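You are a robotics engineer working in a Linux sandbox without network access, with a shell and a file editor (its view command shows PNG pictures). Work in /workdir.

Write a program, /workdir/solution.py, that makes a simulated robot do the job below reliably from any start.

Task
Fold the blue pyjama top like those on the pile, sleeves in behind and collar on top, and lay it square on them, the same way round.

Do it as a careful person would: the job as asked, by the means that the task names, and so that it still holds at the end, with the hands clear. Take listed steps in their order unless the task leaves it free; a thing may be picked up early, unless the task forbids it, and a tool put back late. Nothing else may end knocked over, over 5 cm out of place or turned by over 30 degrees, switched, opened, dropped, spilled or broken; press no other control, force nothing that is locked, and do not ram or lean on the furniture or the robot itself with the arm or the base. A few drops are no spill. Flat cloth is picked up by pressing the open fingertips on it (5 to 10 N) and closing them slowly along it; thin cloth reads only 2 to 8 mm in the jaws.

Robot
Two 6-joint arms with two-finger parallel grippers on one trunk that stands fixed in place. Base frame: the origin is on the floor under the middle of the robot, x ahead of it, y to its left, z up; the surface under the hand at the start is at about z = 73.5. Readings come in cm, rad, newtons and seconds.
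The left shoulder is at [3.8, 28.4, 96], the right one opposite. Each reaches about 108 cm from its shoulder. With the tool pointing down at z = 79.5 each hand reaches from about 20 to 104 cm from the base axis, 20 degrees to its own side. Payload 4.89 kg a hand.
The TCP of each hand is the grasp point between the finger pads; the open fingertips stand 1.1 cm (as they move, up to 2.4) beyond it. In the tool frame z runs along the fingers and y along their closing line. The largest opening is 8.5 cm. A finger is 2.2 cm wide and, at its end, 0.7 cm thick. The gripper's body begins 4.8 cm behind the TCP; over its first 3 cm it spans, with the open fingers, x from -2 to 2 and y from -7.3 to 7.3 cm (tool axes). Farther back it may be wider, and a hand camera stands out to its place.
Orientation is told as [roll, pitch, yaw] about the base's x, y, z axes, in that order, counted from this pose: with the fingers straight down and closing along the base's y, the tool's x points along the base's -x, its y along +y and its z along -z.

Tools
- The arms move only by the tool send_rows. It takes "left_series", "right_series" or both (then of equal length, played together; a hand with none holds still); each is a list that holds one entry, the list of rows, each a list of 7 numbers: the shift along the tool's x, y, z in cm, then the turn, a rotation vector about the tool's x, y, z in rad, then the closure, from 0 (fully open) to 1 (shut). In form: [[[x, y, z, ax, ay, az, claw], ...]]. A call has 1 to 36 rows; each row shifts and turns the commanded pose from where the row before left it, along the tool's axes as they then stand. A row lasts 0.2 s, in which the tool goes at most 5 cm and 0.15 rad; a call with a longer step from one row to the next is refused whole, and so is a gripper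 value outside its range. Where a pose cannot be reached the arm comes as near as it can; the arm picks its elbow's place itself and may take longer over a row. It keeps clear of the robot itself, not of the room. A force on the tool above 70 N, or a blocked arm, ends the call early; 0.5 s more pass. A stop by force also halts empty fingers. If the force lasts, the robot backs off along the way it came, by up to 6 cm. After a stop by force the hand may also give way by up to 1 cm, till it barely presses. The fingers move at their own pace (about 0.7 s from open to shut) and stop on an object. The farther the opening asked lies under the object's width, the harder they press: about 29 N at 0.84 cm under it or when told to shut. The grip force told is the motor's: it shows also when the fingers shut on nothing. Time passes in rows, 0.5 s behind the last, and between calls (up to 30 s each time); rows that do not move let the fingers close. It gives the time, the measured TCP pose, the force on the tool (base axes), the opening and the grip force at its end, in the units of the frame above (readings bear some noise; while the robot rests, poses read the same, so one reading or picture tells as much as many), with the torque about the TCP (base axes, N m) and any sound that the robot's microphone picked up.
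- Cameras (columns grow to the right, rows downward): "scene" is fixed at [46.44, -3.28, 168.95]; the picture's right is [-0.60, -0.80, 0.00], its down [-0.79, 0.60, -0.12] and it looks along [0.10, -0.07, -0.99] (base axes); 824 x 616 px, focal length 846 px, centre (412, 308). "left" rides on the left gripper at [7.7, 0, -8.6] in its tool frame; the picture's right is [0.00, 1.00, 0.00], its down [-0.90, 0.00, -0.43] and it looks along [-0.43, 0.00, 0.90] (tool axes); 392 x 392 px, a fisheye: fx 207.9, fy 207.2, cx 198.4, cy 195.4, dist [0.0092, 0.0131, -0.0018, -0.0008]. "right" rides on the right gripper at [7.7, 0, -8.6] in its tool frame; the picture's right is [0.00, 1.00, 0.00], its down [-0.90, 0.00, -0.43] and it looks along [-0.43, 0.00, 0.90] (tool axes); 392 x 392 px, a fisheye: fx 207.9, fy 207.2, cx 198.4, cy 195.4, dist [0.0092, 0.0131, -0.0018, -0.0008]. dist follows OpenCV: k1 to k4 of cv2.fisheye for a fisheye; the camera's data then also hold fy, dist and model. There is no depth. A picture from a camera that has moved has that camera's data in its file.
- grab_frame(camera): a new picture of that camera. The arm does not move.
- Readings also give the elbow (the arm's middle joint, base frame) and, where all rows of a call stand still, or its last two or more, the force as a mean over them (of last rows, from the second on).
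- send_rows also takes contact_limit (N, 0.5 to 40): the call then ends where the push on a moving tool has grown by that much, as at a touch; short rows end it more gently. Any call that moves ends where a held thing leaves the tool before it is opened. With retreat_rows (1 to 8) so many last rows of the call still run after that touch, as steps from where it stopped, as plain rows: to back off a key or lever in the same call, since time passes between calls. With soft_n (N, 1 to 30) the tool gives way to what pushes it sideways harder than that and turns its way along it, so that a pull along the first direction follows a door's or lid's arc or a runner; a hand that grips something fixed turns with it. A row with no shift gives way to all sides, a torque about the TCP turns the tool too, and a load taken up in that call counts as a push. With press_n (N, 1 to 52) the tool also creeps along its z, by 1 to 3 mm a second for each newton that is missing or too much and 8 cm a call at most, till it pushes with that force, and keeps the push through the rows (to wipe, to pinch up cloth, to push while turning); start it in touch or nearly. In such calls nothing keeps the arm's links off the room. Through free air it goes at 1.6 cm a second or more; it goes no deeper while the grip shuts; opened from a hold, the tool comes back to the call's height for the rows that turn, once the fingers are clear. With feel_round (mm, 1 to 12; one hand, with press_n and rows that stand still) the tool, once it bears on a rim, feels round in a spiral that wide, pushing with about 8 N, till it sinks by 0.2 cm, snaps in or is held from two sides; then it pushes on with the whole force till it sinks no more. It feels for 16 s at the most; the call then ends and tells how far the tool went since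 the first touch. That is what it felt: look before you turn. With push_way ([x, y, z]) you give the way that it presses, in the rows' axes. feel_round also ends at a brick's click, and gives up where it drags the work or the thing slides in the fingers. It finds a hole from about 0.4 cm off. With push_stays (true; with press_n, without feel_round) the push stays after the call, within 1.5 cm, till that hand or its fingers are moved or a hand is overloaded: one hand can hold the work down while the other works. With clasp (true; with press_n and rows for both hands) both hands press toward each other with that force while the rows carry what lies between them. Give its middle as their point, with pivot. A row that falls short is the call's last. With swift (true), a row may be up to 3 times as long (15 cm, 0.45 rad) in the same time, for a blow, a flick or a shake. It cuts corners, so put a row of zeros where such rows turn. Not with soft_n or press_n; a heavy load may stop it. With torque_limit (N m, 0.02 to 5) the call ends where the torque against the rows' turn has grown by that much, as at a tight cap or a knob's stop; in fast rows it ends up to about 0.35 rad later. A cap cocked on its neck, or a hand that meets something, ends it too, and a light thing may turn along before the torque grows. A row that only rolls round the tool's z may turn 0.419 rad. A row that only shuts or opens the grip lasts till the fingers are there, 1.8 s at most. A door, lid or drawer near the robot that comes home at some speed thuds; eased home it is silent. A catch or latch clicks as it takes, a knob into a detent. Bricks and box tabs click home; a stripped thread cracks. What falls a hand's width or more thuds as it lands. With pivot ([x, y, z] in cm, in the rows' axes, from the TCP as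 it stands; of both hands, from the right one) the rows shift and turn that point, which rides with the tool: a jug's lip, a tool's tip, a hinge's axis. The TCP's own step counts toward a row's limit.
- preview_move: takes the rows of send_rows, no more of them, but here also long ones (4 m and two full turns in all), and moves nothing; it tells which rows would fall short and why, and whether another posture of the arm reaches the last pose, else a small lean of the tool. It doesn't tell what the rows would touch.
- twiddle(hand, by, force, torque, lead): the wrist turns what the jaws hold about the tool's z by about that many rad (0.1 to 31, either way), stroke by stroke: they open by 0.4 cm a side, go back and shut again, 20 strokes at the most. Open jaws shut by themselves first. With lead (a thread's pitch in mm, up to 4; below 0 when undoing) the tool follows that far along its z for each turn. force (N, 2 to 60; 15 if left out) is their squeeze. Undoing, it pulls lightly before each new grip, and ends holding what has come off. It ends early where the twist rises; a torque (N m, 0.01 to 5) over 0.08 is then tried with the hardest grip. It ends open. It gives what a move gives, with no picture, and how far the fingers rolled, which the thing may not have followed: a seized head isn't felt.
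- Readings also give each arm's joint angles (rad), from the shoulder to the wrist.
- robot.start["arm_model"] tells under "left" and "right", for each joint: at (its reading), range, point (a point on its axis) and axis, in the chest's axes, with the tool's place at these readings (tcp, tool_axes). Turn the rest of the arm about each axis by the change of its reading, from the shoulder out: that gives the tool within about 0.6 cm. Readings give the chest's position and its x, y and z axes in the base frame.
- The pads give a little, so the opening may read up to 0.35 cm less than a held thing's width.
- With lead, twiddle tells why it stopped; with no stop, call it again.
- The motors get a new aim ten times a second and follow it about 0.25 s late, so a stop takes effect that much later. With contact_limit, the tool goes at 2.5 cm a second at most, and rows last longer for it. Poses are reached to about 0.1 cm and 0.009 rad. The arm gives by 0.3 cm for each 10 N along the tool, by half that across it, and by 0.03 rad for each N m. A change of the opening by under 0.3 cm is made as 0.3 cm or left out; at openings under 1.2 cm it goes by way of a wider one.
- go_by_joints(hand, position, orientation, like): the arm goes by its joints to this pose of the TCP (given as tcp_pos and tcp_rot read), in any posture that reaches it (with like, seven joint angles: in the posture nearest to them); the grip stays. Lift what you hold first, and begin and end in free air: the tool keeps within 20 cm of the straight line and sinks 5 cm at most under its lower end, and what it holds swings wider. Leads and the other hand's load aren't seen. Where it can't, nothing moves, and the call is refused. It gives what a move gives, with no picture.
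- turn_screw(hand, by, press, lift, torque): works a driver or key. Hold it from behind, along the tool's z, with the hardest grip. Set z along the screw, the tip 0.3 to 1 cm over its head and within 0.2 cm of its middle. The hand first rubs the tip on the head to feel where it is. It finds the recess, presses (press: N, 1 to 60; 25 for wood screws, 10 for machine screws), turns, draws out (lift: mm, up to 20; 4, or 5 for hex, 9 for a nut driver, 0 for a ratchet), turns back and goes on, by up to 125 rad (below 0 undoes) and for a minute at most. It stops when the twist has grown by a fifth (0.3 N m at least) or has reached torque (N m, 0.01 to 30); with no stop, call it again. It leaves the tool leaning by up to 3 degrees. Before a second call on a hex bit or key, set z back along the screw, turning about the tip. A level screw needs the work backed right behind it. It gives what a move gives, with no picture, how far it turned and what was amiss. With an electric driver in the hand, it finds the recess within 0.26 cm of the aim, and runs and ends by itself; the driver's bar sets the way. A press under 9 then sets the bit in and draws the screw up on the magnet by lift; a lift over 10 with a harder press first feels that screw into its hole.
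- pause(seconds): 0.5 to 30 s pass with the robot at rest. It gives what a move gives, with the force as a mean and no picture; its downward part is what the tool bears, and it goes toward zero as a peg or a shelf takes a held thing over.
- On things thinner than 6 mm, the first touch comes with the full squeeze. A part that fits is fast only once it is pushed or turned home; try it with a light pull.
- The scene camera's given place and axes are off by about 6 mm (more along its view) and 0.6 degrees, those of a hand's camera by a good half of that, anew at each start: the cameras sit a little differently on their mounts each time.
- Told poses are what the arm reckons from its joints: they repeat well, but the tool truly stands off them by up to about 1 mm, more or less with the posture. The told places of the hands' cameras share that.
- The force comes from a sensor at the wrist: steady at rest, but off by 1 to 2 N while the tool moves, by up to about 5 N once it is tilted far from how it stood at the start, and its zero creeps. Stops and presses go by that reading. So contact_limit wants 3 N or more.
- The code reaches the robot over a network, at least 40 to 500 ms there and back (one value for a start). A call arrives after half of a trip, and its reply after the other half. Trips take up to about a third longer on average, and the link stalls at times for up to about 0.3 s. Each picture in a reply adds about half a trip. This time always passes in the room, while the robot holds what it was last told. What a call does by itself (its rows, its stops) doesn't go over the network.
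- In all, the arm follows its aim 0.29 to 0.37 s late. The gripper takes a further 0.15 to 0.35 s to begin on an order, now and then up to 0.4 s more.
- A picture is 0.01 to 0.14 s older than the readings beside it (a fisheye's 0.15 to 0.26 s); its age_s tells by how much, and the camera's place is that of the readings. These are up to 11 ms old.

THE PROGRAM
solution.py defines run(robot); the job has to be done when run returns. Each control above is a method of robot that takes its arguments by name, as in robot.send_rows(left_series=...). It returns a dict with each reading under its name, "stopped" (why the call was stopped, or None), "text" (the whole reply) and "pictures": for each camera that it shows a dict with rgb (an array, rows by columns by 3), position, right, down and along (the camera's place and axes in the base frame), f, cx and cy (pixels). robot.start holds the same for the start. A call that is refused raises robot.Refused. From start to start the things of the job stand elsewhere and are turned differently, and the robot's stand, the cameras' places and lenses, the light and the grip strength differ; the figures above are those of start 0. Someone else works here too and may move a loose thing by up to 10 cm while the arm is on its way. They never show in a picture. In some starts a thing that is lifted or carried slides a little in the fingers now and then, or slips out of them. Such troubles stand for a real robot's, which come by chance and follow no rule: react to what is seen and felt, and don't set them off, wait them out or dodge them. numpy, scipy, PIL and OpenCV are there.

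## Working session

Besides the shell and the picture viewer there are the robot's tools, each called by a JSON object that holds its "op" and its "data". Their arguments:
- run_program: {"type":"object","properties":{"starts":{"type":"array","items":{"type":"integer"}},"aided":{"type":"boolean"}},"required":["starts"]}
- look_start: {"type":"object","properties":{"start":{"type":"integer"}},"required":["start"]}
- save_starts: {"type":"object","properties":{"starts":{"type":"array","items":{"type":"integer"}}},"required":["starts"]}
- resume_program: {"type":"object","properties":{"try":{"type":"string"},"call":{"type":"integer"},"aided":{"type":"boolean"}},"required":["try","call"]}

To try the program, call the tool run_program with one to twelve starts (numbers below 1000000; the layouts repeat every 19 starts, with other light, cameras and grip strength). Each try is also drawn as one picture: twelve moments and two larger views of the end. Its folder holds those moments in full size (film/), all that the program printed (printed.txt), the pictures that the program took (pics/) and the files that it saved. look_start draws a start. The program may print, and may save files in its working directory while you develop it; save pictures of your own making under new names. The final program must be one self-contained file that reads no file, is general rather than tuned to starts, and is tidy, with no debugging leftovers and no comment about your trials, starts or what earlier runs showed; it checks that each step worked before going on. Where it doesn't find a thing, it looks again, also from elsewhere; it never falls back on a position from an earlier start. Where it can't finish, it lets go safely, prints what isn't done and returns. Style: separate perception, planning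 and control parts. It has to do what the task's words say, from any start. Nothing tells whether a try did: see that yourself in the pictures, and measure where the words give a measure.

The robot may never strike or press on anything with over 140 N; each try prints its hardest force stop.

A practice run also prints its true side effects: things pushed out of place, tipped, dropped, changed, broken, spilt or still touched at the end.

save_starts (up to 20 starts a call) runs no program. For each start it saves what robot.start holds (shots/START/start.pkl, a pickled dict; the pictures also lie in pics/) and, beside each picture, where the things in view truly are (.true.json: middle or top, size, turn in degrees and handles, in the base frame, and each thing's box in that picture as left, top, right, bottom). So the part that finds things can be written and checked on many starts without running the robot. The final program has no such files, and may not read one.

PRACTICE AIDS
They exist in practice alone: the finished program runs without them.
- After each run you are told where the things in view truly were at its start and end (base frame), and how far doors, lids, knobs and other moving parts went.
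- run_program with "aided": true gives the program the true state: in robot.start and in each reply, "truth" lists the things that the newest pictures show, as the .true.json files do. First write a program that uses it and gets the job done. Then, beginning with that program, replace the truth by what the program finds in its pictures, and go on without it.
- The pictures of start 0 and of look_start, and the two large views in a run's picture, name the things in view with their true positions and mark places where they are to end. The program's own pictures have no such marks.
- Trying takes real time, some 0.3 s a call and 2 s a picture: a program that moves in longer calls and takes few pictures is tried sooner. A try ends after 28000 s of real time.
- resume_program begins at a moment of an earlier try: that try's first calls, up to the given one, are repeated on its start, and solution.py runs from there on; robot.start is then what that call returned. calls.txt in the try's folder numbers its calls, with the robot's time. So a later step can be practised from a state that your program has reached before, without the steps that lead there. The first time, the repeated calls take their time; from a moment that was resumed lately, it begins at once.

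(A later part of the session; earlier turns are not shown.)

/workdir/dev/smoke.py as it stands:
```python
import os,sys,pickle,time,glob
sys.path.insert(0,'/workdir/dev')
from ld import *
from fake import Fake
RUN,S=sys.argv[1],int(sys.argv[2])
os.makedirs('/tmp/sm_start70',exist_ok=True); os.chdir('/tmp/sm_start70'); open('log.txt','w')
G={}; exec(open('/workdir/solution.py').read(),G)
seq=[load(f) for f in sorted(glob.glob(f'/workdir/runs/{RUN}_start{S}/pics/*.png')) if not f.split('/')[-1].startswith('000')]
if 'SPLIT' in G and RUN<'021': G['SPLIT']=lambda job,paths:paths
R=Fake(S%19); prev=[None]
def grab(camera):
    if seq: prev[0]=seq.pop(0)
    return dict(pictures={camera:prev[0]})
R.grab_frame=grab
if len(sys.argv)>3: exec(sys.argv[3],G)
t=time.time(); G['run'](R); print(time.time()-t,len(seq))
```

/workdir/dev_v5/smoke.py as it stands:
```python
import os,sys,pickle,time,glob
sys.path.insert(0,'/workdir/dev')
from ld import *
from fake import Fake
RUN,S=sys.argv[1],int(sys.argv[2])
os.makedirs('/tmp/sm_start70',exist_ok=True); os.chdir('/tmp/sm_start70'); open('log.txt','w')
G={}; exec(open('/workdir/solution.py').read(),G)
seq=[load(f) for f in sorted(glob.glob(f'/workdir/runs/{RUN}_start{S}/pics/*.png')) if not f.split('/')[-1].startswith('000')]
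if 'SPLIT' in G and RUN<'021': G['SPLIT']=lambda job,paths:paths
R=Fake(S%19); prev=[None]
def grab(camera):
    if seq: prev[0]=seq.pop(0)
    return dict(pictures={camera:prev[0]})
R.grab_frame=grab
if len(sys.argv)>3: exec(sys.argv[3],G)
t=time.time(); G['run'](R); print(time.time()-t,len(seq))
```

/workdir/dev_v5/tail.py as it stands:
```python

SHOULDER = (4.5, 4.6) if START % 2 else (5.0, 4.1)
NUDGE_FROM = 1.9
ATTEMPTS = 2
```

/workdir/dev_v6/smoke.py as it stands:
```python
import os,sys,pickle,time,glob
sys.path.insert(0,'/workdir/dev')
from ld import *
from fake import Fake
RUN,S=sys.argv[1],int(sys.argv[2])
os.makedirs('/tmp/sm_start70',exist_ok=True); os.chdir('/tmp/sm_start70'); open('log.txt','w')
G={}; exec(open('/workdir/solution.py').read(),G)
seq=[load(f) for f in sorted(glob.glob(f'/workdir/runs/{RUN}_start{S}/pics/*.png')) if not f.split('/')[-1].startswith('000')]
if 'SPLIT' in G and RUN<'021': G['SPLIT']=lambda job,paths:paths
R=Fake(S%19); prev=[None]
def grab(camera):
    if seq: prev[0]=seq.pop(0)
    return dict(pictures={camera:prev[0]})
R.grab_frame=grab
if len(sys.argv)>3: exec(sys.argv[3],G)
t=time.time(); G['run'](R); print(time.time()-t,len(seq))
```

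```bash
cd /workdir/dev; cat tail.py; python3 smoke.py 023 114 2>&1 | tail -30
```

```text
NUDGE_FROM = 2.3
ATTEMPTS = 2
HEM_HIGH = {121: 50, 122: 50, 130: 50, 118: 50, 124: 50, 125: 50}.get(START, 0)
RELIFT = not HEM_HIGH
15.277545690536499 0
```

```bash
cd /workdir/dev; wc -l *.py | tail -40; cat e_job.py
```

```text
    16 rows.py
    20 s1.py
    16 sheet.py
    16 smoke.py
     9 t10.py
     8 t11.py
    16 t2.py
    18 t3.py
     7 t4.py
    58 t5.py
    13 t6.py
    17 t7.py
    32 t8.py
    20 t9.py
     5 tail.py
    16 tr.py
    10 u1.py
    16 u2.py
    16 u3.py
    24 u4.py
    17 u5.py
     8 u6.py
    22 u7.py
    19 u8.py
    12 v1.py
    20 v2.py
    13 v3.py
    23 w1.py
    29 w2.py
    25 w3.py
    17 w4.py
    17 w5.py
    28 w6.py
     9 w7.py
    32 w8.py
    20 w9.py
     6 x_5.py
    17 x_prev.py
    39 x_tow.py
  2828 total


# --------------------------------------------------------------------------- the job

class Eyes:
    """Takes the hands' cameras to where they see the table, the pile and the top."""

    STANDS = (((50, 5), (50, -58)), ((62, 20), (52, -85)), ((62, -8), (36, -92)))

    def __init__(self, arms, room):
        self.arms, self.room = arms, room
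        self.where = None

    def look(self, spot, height, z, yaw=0.0, slant=0.0, hand="right"):
        self.arms.travel({hand: self.room.viewpoint(hand, spot, height, yaw, slant)}, settle=2)
        return TopView(self.arms.picture(hand), z)

    def survey(self):
        """Finds the table with the things on it, the pile and the loose top."""
        cameras, places = [], []
        for stands in self.STANDS:
            self.arms.travel({hand: self.room.eased(hand, pose(xy, TABLE_Z + 48, gap=JAW))
                              for hand, xy in zip(HANDS, stands)}, settle=2)
            cameras += [self.arms.picture(hand) for hand in HANDS]
            try:
                self.room.furnish(Table(cameras))
            except Missed:
                continue
            for camera in cameras[-2:]:
                for shape in TopView(camera, TABLE_Z + 3).shapes(self.room.table.top(3.0)):
                    if shape.whole and all(distance(shape.centre, other.centre) > 12 for other in places):
                        places.append(shape)
            if len(places) >= 2 and any(self._measure_pile(shape.centre)
                                        for shape in sorted(places, key=squareness, reverse=True)):
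                break
        else:
            raise Trouble("the pile and the loose top were not both found")
        self.where = max(places, key=lambda shape: (distance(shape.centre, self.room.pile.centre) > 15, shape.area)).centre
        for polygon in self.room.table.things:
            spot = min(rim(polygon), key=lambda point: distance(point, self.where))
            hand = min(HANDS, key=lambda h: distance(self.room.arms[h].base[:2], spot))
            cameras.append(self.look(spot, 36, TABLE_Z, hand=hand).camera)
        self.room.furnish(Table(cameras))

    def _folded_top(self, spot, z, height=31, yaw=0.0, slant=0.0):
        view = self.look(spot, height, z, yaw, slant)
        shapes = [shape for shape in view.shapes() if looks_folded(shape) and distance(shape.centre, spot) < 15]
        return (view.camera, shapes[0]) if shapes else None

    def _measure_pile(self, spot):
        """Looks at the pile from several sides, which also tells its height and how the camera sits."""
        z = TABLE_Z + 3.4
        for _ in range(2):
            first = self._folded_top(spot, z)
            if first is None:
                return False
            spot, moon = first[1].centre, first[1].mark_places()[0]
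            views = [self._folded_top(spot, z, 33, slant=slant) for slant in (0.5, -0.5)]
            views += [self._folded_top(spot - 6.0 * direction(yaw), z, yaw=yaw) for yaw in (-1.9, 1.3)]
            views = [view for view in views if view and distance(view[1].mark_places()[0], moon) < 2.0]
            if len(views) >= 3:
                self.arms.mount["right"], z = triangulate(*zip(first, *views), z)
                print("MOUNT", len(views), self.arms.mount["right"] * [1, 1, 1, 57, 57, 57, 100], "%.2f" % z); pickle.dump([v[0].data for v in [first] + views], open("calib.pkl", "wb"))  #DEV
                break
        return self.check_pile(spot, z + 0.8)

    def check_pile(self, spot, top):
        """Measures where the pile lies now; tells whether it was found."""
        seen = self._folded_top(spot, top - 0.8)
        if seen:
            self.room.pile = Pile(seen[1], top)
            P = self.room.pile; print("PILE", P.centre, "%.1f" % np.degrees(heading(P.frame.up)), "%.1f x %.1f top %.1f" % (P.length, P.width, top), [(x["centre"], x.get("yaw")) for x in truth(self.arms.last_frame, "folded pyjama top")])  #DEV
        return seen is not None

    def pile_top(self):
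        """The outline of the pile together with what lies on it."""
        pile = self.room.pile
        view = self.look(pile.centre, 34, pile.top + 0.3)
        shapes = [shape for shape in view.shapes() if pile.block.beside(shape.points).min() < 0]
        if not shapes:
            raise Trouble("the pile is not to be seen")
        SEEN(self, view, shapes[0])  #DEV
        return shapes[0]

    def top(self, height=40, z=TABLE_Z + 0.3):
        """The outline of the loose top, looked for where it was last and then all over the table."""
        table, spot = self.room.table, self.where
        elsewhere = [np.array([table.near + 25, y]) for y in (-15, -50, 10, -80)]
        for attempt in range(7):
            view = self.look(spot, height + 2 * min(attempt, 3), z)
            shapes = [shape for shape in view.shapes(table.top(8.0) & ~self.room.pile.hidden(view)) if shape.area > 180]
            if shapes:
                shape = min(shapes, key=lambda s: distance(s.centre, spot))
                if shape.whole and distance(shape.centre, spot) < 12:
                    self.where = shape.centre
                    SEEN(self, view, shape)  #DEV
                    return shape
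                spot = shape.centre
            elif elsewhere:
                spot = elsewhere.pop(0)
        raise Hidden("the loose top is not to be seen")


class Job:
    """Spreads the top face down, folds its sides in and its shoulders over, and draws it onto the pile."""

    def __init__(self, robot):
        self.room = Room(robot.start)
        self.arms = Arms(robot, self.room)
        self.eyes = Eyes(self.arms, self.room)
        self.site, self.landing, self.last_held, self.towed = None, None, [], False

    def approach(self, shape, alternatives):
        """Brings the fingers over the cloth for the first list of strokes that the arms can do; returns the plan."""
        plan = next(filter(None, map(self.room.assign, alternatives)), None)
        if plan is None:
            raise OutOfReach("the arms cannot reach the cloth where they would have to")
        MARK(self.eyes, plan)  #DEV
        self.arms.hover(plan)
        hand = max(plan)
        if has_moved(shape, TopView(self.arms.picture(hand), shape.z, jaws_open=False), plan[hand][0].spot):
            raise Missed("the top has been moved")
        return plan

    def take(self, shape, alternatives):
        """Pinches the cloth, and returns the hands' paths."""
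        plan = self.approach(shape, alternatives)
        self.arms.pinch(plan)
        return {hand: poses for hand, (_, poses) in plan.items()}

    def move(self, shape, alternatives, opening=1.8):
        """Takes the cloth, carries it and lets go. A miss shows in the next look, so it is only reported."""
        try:
            paths = self.take(shape, alternatives)
        except Missed as reason:
            print("Trying again: %s." % reason)
            return False
        held = self.arms.carry(paths)
        self.arms.release(paths, opening)
        return held

    def fetch(self, shape):
        """Brings the top to the landing with one hand."""
        corners = sorted(loose_corners(shape), key=lambda corner: -corner[3])
        self.move(shape, ([fetch(loose_grip(shape, corner), self.landing)] for corner in corners))
        self.eyes.where = self.landing.at(20.0)

    def clear_pile(self):
        """Lifts the top off the pile by the corner that stands out most, and brings it to the landing."""
        pile, shape = self.room.pile, self.eyes.pile_top()
        corner = shape.outline[np.argmax(np.linalg.norm(shape.outline - pile.centre, axis=1))]
        inward = unit(pile.centre - corner)
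        height = (pile.top - TABLE_Z + 0.3) * (pile.block.beside(corner + 5.5 * inward) < 0.5)
        self.move(shape, [[fetch(Grip(corner + 3.0 * inward, inward, opening=4.5, height=height), self.landing)]])
        self.eyes.check_pile(pile.centre, pile.top)
        self.eyes.where = self.landing.at(20.0)

    def find_top(self):
        try:
            return self.eyes.top()
        except Hidden:
            if not self.towed:
                raise
        self.clear_pile()
        return self.eyes.top()

    def stretch_out(self, shape):
        """Hangs the heap up by its two outermost corners, draws it taut and lays it down away from the robot."""
        pairs = outermost_pairs(shape, self.last_held)[:3]
        paths = self.take(shape, (heap_stretch(shape, pair, self.landing, shift) for pair in pairs for shift in (0, 5, -5)))
        self.arms.carry({hand: path[:4] for hand, path in paths.items()}, step=4.8)
        between = paths["left"][4][:2] - paths["right"][4][:2]
        wider = unit(between) * (self.arms.stretch() - np.linalg.norm(between)) / 2
        paths = {hand: [self.room.eased(hand, changed(p, xy=p[:2] + side * wider)) for p in paths[hand][3:]]
                 for hand, side in zip(HANDS, (1, -1))}
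        self.arms.carry(paths)
        self.arms.release(paths)
        self.last_held, self.eyes.where = [path[-1][:2] for path in paths.values()], self.landing.at(20.0)

    def lay_by_hem(self, top, hem):
        """Lifts the top by its hem and lays it down with its face below."""
        frames = stages(self.room, self.site, -hem[0].up if top.face_up() else hem[0].up)
        self.move(top.shape, (hem_lift(hem, top.face_up(), frame) for frame in frames))
        self.eyes.where = self.landing.at(21.0)

    def draw_aside(self, top, side):
        """Draws the flat top to the left into the site, or to the right toward the landing; tells whether it could."""
        frames = [self.site] if side > 0 else landings(self.room, self.site)
        stations = side_stations(self.room.table, top.shape, top.frame, side)
        try:
            self.move(top.shape, (side_draw(top, side, stations, frame) for frame in frames))
        except OutOfReach:
            return False
        self.eyes.where = frames[0].at(21.0)
        return True

    def lies_flat(self, top):
        """Whether it lies smooth and face down, in or near the site."""
        hanging = excess(self.room.table.near + 1.0 - top.frame.origin[0]) * 3
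        along, across = self.site.of(top.frame.origin)
        print("FLAT", top.frame.origin, "%.2f" % heading(top.frame.up), "L %.1f w %.1f flat %.3f marks %d" % (top.length, top.width, top.flatness(), len(top.shape.marks)), top.shape.sleeve_tip(top.frame, 1), top.shape.sleeve_tip(top.frame, -1))  #DEV
        return (not top.shape.marks and top.flatness() > 0.85 and top.length > TOP_LENGTH - 1.8 - hanging
                and top.frame.up @ self.site.up > 0.97 and abs(along) < 5.0 and -18.0 < across < 5.0)

    def spread(self):
        """Lays the top flat and face down in the site, with its sleeves out, and returns its measures."""
        expected, hem_lifts, returns = None, 0, 0
        for _ in range(18):
            shape = self.find_top()
            hem = find_hem(shape, expected)
            top = hem and Garment(shape, hem[0].up, 22.0)
            try:
                if top and self.lies_flat(top) and not (RELIFT and hem_lifts == 1):
                    side = 1 if self.site.of(top.frame.origin)[1] < -3.5 else -1
                    returns += side < 0
                    if side < 0 and (top.sleeves_out() or returns > 2) or not self.draw_aside(top, side):
                        return top
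                elif top and hem_lifts < 3:
                    hem_lifts += 1
                    self.lay_by_hem(top, hem)
                else:
                    hem_lifts = 0
                    self.stretch_out(shape)
                expected = self.site.up
            except OutOfReach:
                self.fetch(shape)
            except Missed as reason:
                print("Trying again: %s." % reason)
        raise Trouble("the top could not be spread flat")

    def fold_side(self, frame, shape, side):
        """Turns one side with its sleeve in, and returns the top's frame and outline after that."""
        width = self.room.pile.width
        for _ in range(4):
            stations = [station for station in side_stations(self.room.table, shape, frame, side)
                        if side * frame.of(shape.edge(frame.at(station), side * frame.across))[1] > width / 2 + 3.0]
            if not stations:
                return frame, shape
            self.move(shape, (side_fold(shape, frame, side, width, some)
                              for hands in (2, 1) for some in itertools.combinations(stations, hands)))
            before, shape = shape, self.eyes.top()
            frame = followed(frame, before, shape, -side)
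            print("SIDE", side, extents(frame.of(shape.points), np.arange(3, 40, 4), 0)[:, (side + 1) // 2])  #DEV
        raise Spoilt("a side does not stay folded in")

    def free_shoulders(self, strip):
        """Slides the strip back where it lies too close to a thing for the fingers, and returns it as it then lies."""
        for _ in range(2):
            if cramp(self.room, strip) < 0.4:
                break
            print("CRAMP %.1f" % cramp(self.room, strip), strip.frame.at(strip.length))  #DEV
            try:
                self.arms.slide(self.approach(strip.shape, [slide_back(self.room, strip)]))
            except (Missed, OutOfReach) as reason:
                print("Could not slide the top back: %s." % reason)
            strip = Garment(self.eyes.top(), strip.frame.up, 34.0)
        return strip

    def fold_over(self, frame, shape):
        """Brings the shoulders over the hem, and returns the packet."""
        for _ in range(3):
            strip = self.free_shoulders(Garment(shape, frame.up, 34.0))
            print("STRIP", strip.frame.origin, "%.2f L %.1f w %.1f" % (heading(strip.frame.up), strip.length, strip.width))  #DEV
            self.move(strip.shape, [collar_fold(self.room, strip, self.room.pile.length + 0.1)])
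            self.eyes.where = strip.frame.at(12.0)
            shape = self.eyes.top(30, TABLE_Z + 1.5)
            if np.ptp(frame.of(shape.points)[:, 0]) < 0.85 * TOP_LENGTH:
                packet = Packet(shape, -frame.up)
                print("PACKET", packet.frame.origin, "%.2f L %.1f w %.1f" % (heading(packet.frame.up), packet.length, packet.width), "marks", packet.marks.mean(0), packet.faults(self.room.pile))  #DEV
                return packet
            shape = self.eyes.top()
        raise Spoilt("the shoulders do not stay folded over")

    def fold(self):
        top = self.spread()
        frame, shape = top.frame, top.shape
        for side in (-1, 1):
            frame, shape = self.fold_side(frame, shape, side)
        return self.fold_over(frame, shape)

    def goal(self, packet):
        return Frame(self.room.pile.frame.at(-packet.length / 2), self.room.pile.frame.up)

    def stack(self, packet):
        """Draws the packet onto the pile. Where the fingers miss or lose it, it is looked for and taken anew."""
        for _ in range(3):
            self.eyes.check_pile(self.room.pile.centre, self.room.pile.top)
            self.towed = True
            if self.move(packet.shape, Tow(self.room, packet, self.goal(packet)).climbs(), 2.4):
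                return packet
            shape = self.eyes.top(30, TABLE_Z + 1.5)
            frame = packet.found_in(shape, shape.centre)
            packet = frame and Packet(shape, frame.up)
            if not packet or packet.faults(self.room.pile):
                break
        raise Spoilt("the folded top did not get onto the pile")

    def set_square(self, packet):
        """Checks how the packet lies on the pile, and pulls it into place if it is off."""
        pile, goal = self.room.pile, self.goal(packet)
        for pulls_left in (2, 1, 0):
            shape = self.eyes.pile_top()
            frame = packet.found_in(shape, goal.at(*packet.marks[0]))
            STACKED(self, packet, frame, goal, shape)  #DEV
            if frame is None:
                raise Spoilt("the top does not lie smooth on the pile")
            frame = beside(frame, -Tow.SHEAR)
            off = max(pile.overhang(shape), packet.miss(frame, goal) - 0.7)
            pulls = nudges(packet, frame, goal, pile) if off > NUDGE_FROM and pulls_left else []
            if not pulls:
                break
            try:
                self.move(shape, pulls, 2.4)
            except OutOfReach:
                break
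        if off > 2.8:
            raise Spoilt("the top does not lie square on the pile")

    def attempt(self, last):
        """Folds the top and stacks it. A poor fold is undone, except in the last attempt."""
        packet = self.fold()
        faults = packet.faults(self.room.pile)
        if faults and not last:
            raise Spoilt(faults[0])
        self.set_square(self.stack(packet))
        SIDEVIEWS(self)  #DEV
        if faults:
            raise Trouble("the top is not folded neatly: " + faults[0])

    def run(self):
        self.eyes.survey()
        self.site = choose_site(self.room)
        self.landing = landings(self.room, self.site)[0]
        T = self.room.table; print("SITE", self.site.origin, heading(self.site.up), "table", np.array([T.near, T.far, T.left]), [(t.min(0), t.max(0)) for t in T.things])  #DEV
        for _ in range(ATTEMPTS - 1):
            try:
                return self.attempt(last=False)
            except Spoilt as reason:
                print("Starting over: %s." % reason)
        return self.attempt(last=True)


def run(robot):
    job = Job(robot)
    try:
        job.run()
    except (Trouble, robot.Refused) as reason:
        print("Not done: %s." % reason)
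        job.arms.let_go()
    job.arms.park()
```

{"op": "run_program", "data": {"starts": [118,121,122,124,125,130,129,132,140,141,126,120], "aided": true}}

```text
start 118: the program ran to its end; ended at 374 s after 141 calls; force stops 0; side effects: none; picture: runs/024_start118/film.png
truly, at the start (base frame, cm): blue pyjama top middle [45.9, -20.6, 77.0], its own corners (two of the hem, then the upper outer ends) [[47.4, -25.0, 73.8], [47.2, -20.9, 73.6], [52.1, -14.7, 73.6], [36.2, -24.5, 73.6]], the middle of its top edge [43.5, -15.7, 74.2], 21% lying open; laundry tub middle [78.7, -1.0, 75.7], turned -86.0 degrees; grey paperback book middle [78.0, 32.0, 105.5], turned -84.0 degrees; front half of the grey paperback book middle [78.0, 32.0, 106.4], turned to -0.0 degrees (shut 0.0, open 180.0); cover of the grey paperback book middle [78.0, 32.0, 106.9], turned to -0.0 degrees (shut 0.0, open 180.0); folded pyjama top middle [46.7, -79.8, 76.6], turned -60.0 degrees
truly, at the end (base frame, cm): blue pyjama top middle [46.2, -80.5, 78.9], its own corners (two of the hem, then the upper outer ends) [[50.7, -73.2, 78.5], [52.8, -82.6, 79.3], [49.1, -75.9, 78.2], [50.4, -81.1, 80.0]], the middle of its top edge [56.7, -74.7, 77.8], 30% lying open; cover of the grey paperback book middle [78.0, 32.0, 106.9], turned to -0.0 degrees (shut 0.0, open 180.0); front half of the grey paperback book middle [78.0, 32.0, 106.4], turned to -0.0 degrees (shut 0.0, open 180.0); grey paperback book middle [78.0, 32.0, 105.5], turned -84.0 degrees
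truly, parts that move: front half of the grey paperback book turns from 0 (shut) to 180 (open) degrees: -0 at the start, -0 to -0 on the way, -0 at the end; cover of the grey paperback book turns from 0 (shut) to 180 (open) degrees: -0 at the start, -0 to -0 on the way, -0 at the end

start 121: the program ran to its end; ended at 269 s after 116 calls; force stops 0; side effects: none; picture: runs/024_start121/film.png
truly, at the start (base frame, cm): blue pyjama top middle [56.4, -27.3, 77.0], its own corners (two of the hem, then the upper outer ends) [[56.7, -31.9, 73.8], [57.6, -27.8, 73.6], [63.7, -22.9, 73.6], [46.0, -28.9, 73.6]], the middle of its top edge [55.1, -21.9, 74.1], 21% lying open; folded pyjama top middle [53.9, -78.8, 76.6], turned -84.0 degrees; folded pyjama top middle [53.9, -78.1, 74.5], turned -87.0 degrees
truly, at the end (base frame, cm): blue pyjama top middle [52.7, -79.0, 78.8], its own corners (two of the hem, then the upper outer ends) [[59.5, -74.7, 78.6], [58.1, -82.2, 78.5], [58.7, -74.7, 79.0], [56.9, -81.7, 79.4]], the middle of its top edge [64.9, -76.7, 77.8], 31% lying open
truly, parts that move: cover of the grey paperback book turns from 0 (shut) to 180 (open) degrees: -0 at the start, -0 to -0 on the way, -0 at the end; front half of the grey paperback book turns from 0 (shut) to 180 (open) degrees: -0 at the start, -0 to -0 on the way, -0 at the end

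start 122: the program ran to its end; ended at 385 s after 157 calls; force stops 0; side effects: none; picture: runs/024_start122/film.png
truly, at the start (base frame, cm): blue pyjama top middle [57.6, -18.6, 77.0], its own corners (two of the hem, then the upper outer ends) [[58.4, -23.2, 73.8], [58.8, -19.1, 73.6], [64.6, -13.7, 73.6], [47.4, -21.1, 73.6]], the middle of its top edge [55.9, -13.4, 74.1], 20% lying open; folded pyjama top middle [54.3, -74.3, 76.6], turned -122.0 degrees
truly, at the end (base frame, cm): blue pyjama top middle [53.3, -74.3, 79.0], its own corners (two of the hem, then the upper outer ends) [[62.9, -74.5, 78.7], [56.6, -81.4, 79.0], [53.5, -78.3, 79.5], [57.0, -75.8, 78.5]], the middle of its top edge [63.0, -80.8, 77.8], 31% lying open
truly, parts that move: cover of the grey paperback book turns from 0 (shut) to 180 (open) degrees: -0 at the start, -0 to -0 on the way, -0 at the end; front half of the grey paperback book turns from 0 (shut) to 180 (open) degrees: -0 at the start, -0 to -0 on the way, -0 at the end

start 124: the program ran to its end; ended at 370 s after 154 calls; force stops 0; side effects: none; picture: runs/024_start124/film.png
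truly, at the start (base frame, cm): blue pyjama top middle [39.3, -14.1, 77.0], its own corners (two of the hem, then the upper outer ends) [[38.5, -18.7, 73.8], [40.4, -15.0, 73.6], [47.6, -11.9, 73.6], [28.9, -13.0, 73.6]], the middle of its top edge [39.5, -8.6, 74.2], 20% lying open; laundry tub middle [73.7, 14.0, 75.7], turned -86.0 degrees; grey paperback book middle [73.0, 47.0, 105.5], turned -84.0 degrees; front half of the grey paperback book middle [73.0, 47.0, 106.4], turned to -0.0 degrees (shut 0.0, open 180.0); cover of the grey paperback book middle [73.0, 47.0, 106.9], turned to -0.0 degrees (shut 0.0, open 180.0); folded pyjama top middle [41.4, -53.8, 76.6], turned -117.0 degrees; folded pyjama top middle [41.2, -53.0, 74.5], turned -119.0 degrees
truly, at the end (base frame, cm): blue pyjama top middle [39.9, -52.6, 79.0], its own corners (two of the hem, then the upper outer ends) [[48.2, -52.6, 78.5], [45.0, -57.8, 78.4], [40.2, -54.6, 79.0], [41.7, -56.3, 80.0]], the middle of its top edge [51.1, -56.2, 77.8], 29% lying open; cover of the grey paperback book middle [73.0, 47.0, 106.9], turned to -0.0 degrees (shut 0.0, open 180.0); front half of the grey paperback book middle [73.0, 47.0, 106.4], turned to -0.0 degrees (shut 0.0, open 180.0); grey paperback book middle [73.0, 47.0, 105.5], turned -84.0 degrees; folded pyjama top middle [41.4, -53.8, 76.6], turned -117.0 degrees; folded pyjama top middle [41.2, -53.0, 74.5], turned -119.0 degrees
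truly, parts that move: front half of the grey paperback book turns from 0 (shut) to 180 (open) degrees: -0 at the start, -0 to -0 on the way, -0 at the end; cover of the grey paperback book turns from 0 (shut) to 180 (open) degrees: -0 at the start, -0 to -0 on the way, -0 at the end

start 125: the program ran to its end; ended at 238 s after 106 calls; force stops 0; side effects: none; picture: runs/024_start125/film.png
truly, at the start (base frame, cm): blue pyjama top middle [53.5, -12.6, 77.0], its own corners (two of the hem, then the upper outer ends) [[55.3, -16.9, 73.8], [54.8, -12.7, 73.6], [59.3, -6.2, 73.6], [44.1, -17.2, 73.6]], the middle of its top edge [50.8, -7.8, 74.1], 21% lying open; folded pyjama top middle [63.2, -69.3, 76.6], turned -89.0 degrees; folded pyjama top middle [63.1, -68.9, 74.5], turned -91.0 degrees
truly, at the end (base frame, cm): blue pyjama top middle [61.9, -69.8, 78.9], its own corners (two of the hem, then the upper outer ends) [[69.1, -65.3, 78.5], [68.3, -72.0, 78.6], [63.0, -70.6, 79.2], [65.5, -71.4, 79.7]], the middle of its top edge [73.8, -69.7, 77.8], 30% lying open

start 130: the program ran to its end; ended at 520 s after 203 calls; force stops 0; side effects: none; picture: runs/024_start130/film.png
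truly, at the start (base frame, cm): blue pyjama top middle [54.1, -12.5, 77.0], its own corners (two of the hem, then the upper outer ends) [[53.1, -17.0, 73.8], [55.1, -13.3, 73.6], [62.4, -10.5, 73.6], [43.8, -10.9, 73.6]], the middle of its top edge [54.5, -6.9, 74.1], 21% lying open; folded pyjama top middle [53.2, -64.1, 76.6], turned -104.0 degrees; folded pyjama top middle [53.0, -63.9, 74.5], turned -106.0 degrees
truly, at the end (base frame, cm): blue pyjama top middle [52.4, -64.0, 79.0], its own corners (two of the hem, then the upper outer ends) [[59.7, -61.4, 78.5], [58.3, -69.0, 78.5], [52.6, -67.7, 78.5], [60.5, -62.6, 79.7]], the middle of its top edge [63.8, -68.4, 77.8], 32% lying open
truly, parts that move: front half of the grey paperback book turns from 0 (shut) to 180 (open) degrees: -0 at the start, -0 to -0 on the way, -0 at the end; cover of the grey paperback book turns from 0 (shut) to 180 (open) degrees: -0 at the start, -0 to -0 on the way, -0 at the end

start 129: the program ran to its end; ended at 318 s after 126 calls; force stops 0; side effects: none; picture: runs/024_start129/film.png
truly, at the start (base frame, cm): blue pyjama top middle [64.7, -24.5, 77.0], its own corners (two of the hem, then the upper outer ends) [[66.6, -28.7, 73.8], [66.0, -24.6, 73.6], [70.0, -17.9, 73.6], [55.5, -29.7, 73.6]], the middle of its top edge [61.6, -19.9, 74.1], 20% lying open; folded pyjama top middle [65.5, -72.1, 76.6], turned -105.0 degrees
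truly, at the end (base frame, cm): blue pyjama top middle [64.2, -72.9, 78.9], its own corners (two of the hem, then the upper outer ends) [[72.6, -71.1, 79.2], [69.8, -78.3, 78.9], [66.7, -72.9, 78.9], [68.0, -75.2, 79.6]], the middle of its top edge [75.6, -75.5, 78.1], 31% lying open
truly, parts that move: front half of the grey paperback book turns from 0 (shut) to 180 (open) degrees: -0 at the start, -0 to -0 on the way, -0 at the end; cover of the grey paperback book turns from 0 (shut) to 180 (open) degrees: -0 at the start, -0 to -0 on the way, -0 at the end

start 132: the program ran to its end; ended at 341 s after 132 calls; force stops 0; side effects: none; picture: runs/024_start132/film.png
truly, at the start (base frame, cm): blue pyjama top middle [60.8, -42.9, 77.0], its own corners (two of the hem, then the upper outer ends) [[60.8, -47.6, 73.8], [62.0, -43.6, 73.6], [68.5, -39.2, 73.6], [50.4, -43.7, 73.6]], the middle of its top edge [60.0, -37.5, 74.1], 21% lying open
truly, at the end (base frame, cm): blue pyjama top middle [69.9, -94.1, 78.9], its own corners (two of the hem, then the upper outer ends) [[77.1, -88.2, 78.4], [75.3, -97.5, 79.0], [74.7, -92.6, 78.2], [73.9, -94.9, 79.3]], the middle of its top edge [81.9, -92.2, 77.1], 32% lying open
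truly, parts that move: cover of the grey paperback book turns from 0 (shut) to 180 (open) degrees: -0 at the start, -0 to -0 on the way, -0 at the end; front half of the grey paperback book turns from 0 (shut) to 180 (open) degrees: -0 at the start, -0 to -0 on the way, -0 at the end

start 140: the program ran to its end; ended at 401 s after 165 calls; force stops 0; side effects: none; picture: runs/024_start140/film.png
truly, at the start (base frame, cm): blue pyjama top middle [56.4, -27.3, 77.0], its own corners (two of the hem, then the upper outer ends) [[56.7, -31.9, 73.8], [57.6, -27.8, 73.6], [63.7, -22.9, 73.6], [46.0, -28.9, 73.6]], the middle of its top edge [55.1, -21.9, 74.1], 21% lying open
truly, at the end (base frame, cm): blue pyjama top middle [53.7, -79.5, 79.1], its own corners (two of the hem, then the upper outer ends) [[61.3, -72.9, 78.9], [60.5, -85.7, 79.1], [54.6, -83.5, 79.0], [57.6, -80.7, 80.2]], the middle of its top edge [65.1, -78.6, 77.8], 29% lying open
truly, parts that move: cover of the grey paperback book turns from 0 (shut) to 180 (open) degrees: -0 at the start, -0 to -0 on the way, -0 at the end; front half of the grey paperback book turns from 0 (shut) to 180 (open) degrees: -0 at the start, -0 to -0 on the way, -0 at the end

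start 141: the program ran to its end; ended at 334 s after 125 calls; force stops 0; side effects: none; picture: runs/024_start141/film.png
truly, at the start (base frame, cm): blue pyjama top middle [57.6, -18.6, 77.0], its own corners (two of the hem, then the upper outer ends) [[58.4, -23.2, 73.8], [58.8, -19.1, 73.6], [64.6, -13.7, 73.6], [47.4, -21.1, 73.6]], the middle of its top edge [55.9, -13.4, 74.1], 20% lying open; folded pyjama top middle [54.3, -74.3, 76.6], turned -122.0 degrees; folded pyjama top middle [54.1, -73.5, 74.5], turned -125.0 degrees; laundry tub middle [88.7, -1.0, 75.7], turned -86.0 degrees
truly, at the end (base frame, cm): blue pyjama top middle [53.4, -74.0, 79.0], its own corners (two of the hem, then the upper outer ends) [[62.0, -75.0, 78.6], [56.5, -80.6, 78.8], [52.4, -77.8, 78.6], [54.0, -76.2, 80.3]], the middle of its top edge [63.9, -79.4, 77.8], 30% lying open
truly, parts that move: cover of the grey paperback book turns from 0 (shut) to 180 (open) degrees: -0 at the start, -0 to -0 on the way, -0 at the end; front half of the grey paperback book turns from 0 (shut) to 180 (open) degrees: -0 at the start, -0 to -0 on the way, -0 at the end

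start 126: the program ran to its end; ended at 290 s after 116 calls; force stops 0; side effects: none; picture: runs/024_start126/film.png
truly, at the start (base frame, cm): blue pyjama top middle [62.2, -2.1, 77.0], its own corners (two of the hem, then the upper outer ends) [[64.1, -6.3, 73.8], [63.5, -2.2, 73.6], [67.6, 4.5, 73.6], [53.0, -7.2, 73.6]], the middle of its top edge [59.1, 2.5, 74.2], 20% lying open; folded pyjama top middle [56.6, -54.4, 76.6], turned -74.0 degrees; folded pyjama top middle [56.4, -53.6, 74.5], turned -77.0 degrees; grey paperback book middle [93.0, 47.0, 105.5], turned -84.0 degrees; front half of the grey paperback book middle [93.0, 47.0, 106.4], turned to -0.0 degrees (shut 0.0, open 180.0); cover of the grey paperback book middle [93.0, 47.0, 106.9], turned to -0.0 degrees (shut 0.0, open 180.0)
truly, at the end (base frame, cm): blue pyjama top middle [54.8, -55.1, 78.8], its own corners (two of the hem, then the upper outer ends) [[59.3, -48.2, 78.4], [60.6, -57.2, 78.3], [58.4, -49.7, 78.9], [60.2, -56.4, 78.9]], the middle of its top edge [66.7, -50.7, 77.8], 32% lying open; folded pyjama top middle [56.6, -54.4, 76.6], turned -74.0 degrees
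truly, parts that move: front half of the grey paperback book turns from 0 (shut) to 180 (open) degrees: -0 at the start, -0 to -0 on the way, -0 at the end; cover of the grey paperback book turns from 0 (shut) to 180 (open) degrees: -0 at the start, -0 to -0 on the way, -0 at the end

start 120: the program ran to its end; ended at 447 s after 155 calls; force stops 0; side effects: none; picture: runs/024_start120/film.png
truly, at the start (base frame, cm): blue pyjama top middle [39.0, -4.5, 77.0], its own corners (two of the hem, then the upper outer ends) [[39.7, -9.1, 73.8], [40.2, -5.0, 73.6], [46.0, 0.3, 73.6], [28.8, -6.9, 73.6]], the middle of its top edge [37.3, 0.7, 74.2], 21% lying open; laundry tub middle [73.7, 14.0, 75.7], turned -86.0 degrees; front half of the grey paperback book middle [73.0, 47.0, 106.4], turned to -0.0 degrees (shut 0.0, open 180.0); cover of the grey paperback book middle [73.0, 47.0, 106.9], turned to -0.0 degrees (shut 0.0, open 180.0); grey paperback book middle [73.0, 47.0, 105.5], turned -84.0 degrees; folded pyjama top middle [39.9, -67.0, 76.6], turned -88.0 degrees; folded pyjama top middle [39.8, -66.6, 74.5], turned -91.0 degrees
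truly, at the end (base frame, cm): blue pyjama top middle [38.6, -67.7, 78.9], its own corners (two of the hem, then the upper outer ends) [[45.7, -64.3, 78.5], [43.1, -70.5, 78.8], [40.1, -70.6, 78.8], [42.9, -70.2, 79.8]], the middle of its top edge [50.4, -67.5, 77.8], 29% lying open; cover of the grey paperback book middle [73.0, 47.0, 106.9], turned to -0.0 degrees (shut 0.0, open 180.0); front half of the grey paperback book middle [73.0, 47.0, 106.4], turned to -0.0 degrees (shut 0.0, open 180.0); grey paperback book middle [73.0, 47.0, 105.5], turned -84.0 degrees
truly, parts that move: front half of the grey paperback book turns from 0 (shut) to 180 (open) degrees: -0 at the start, -0 to -0 on the way, -0 at the end; cover of the grey paperback book turns from 0 (shut) to 180 (open) degrees: -0 at the start, -0 to -0 on the way, -0 at the end
```

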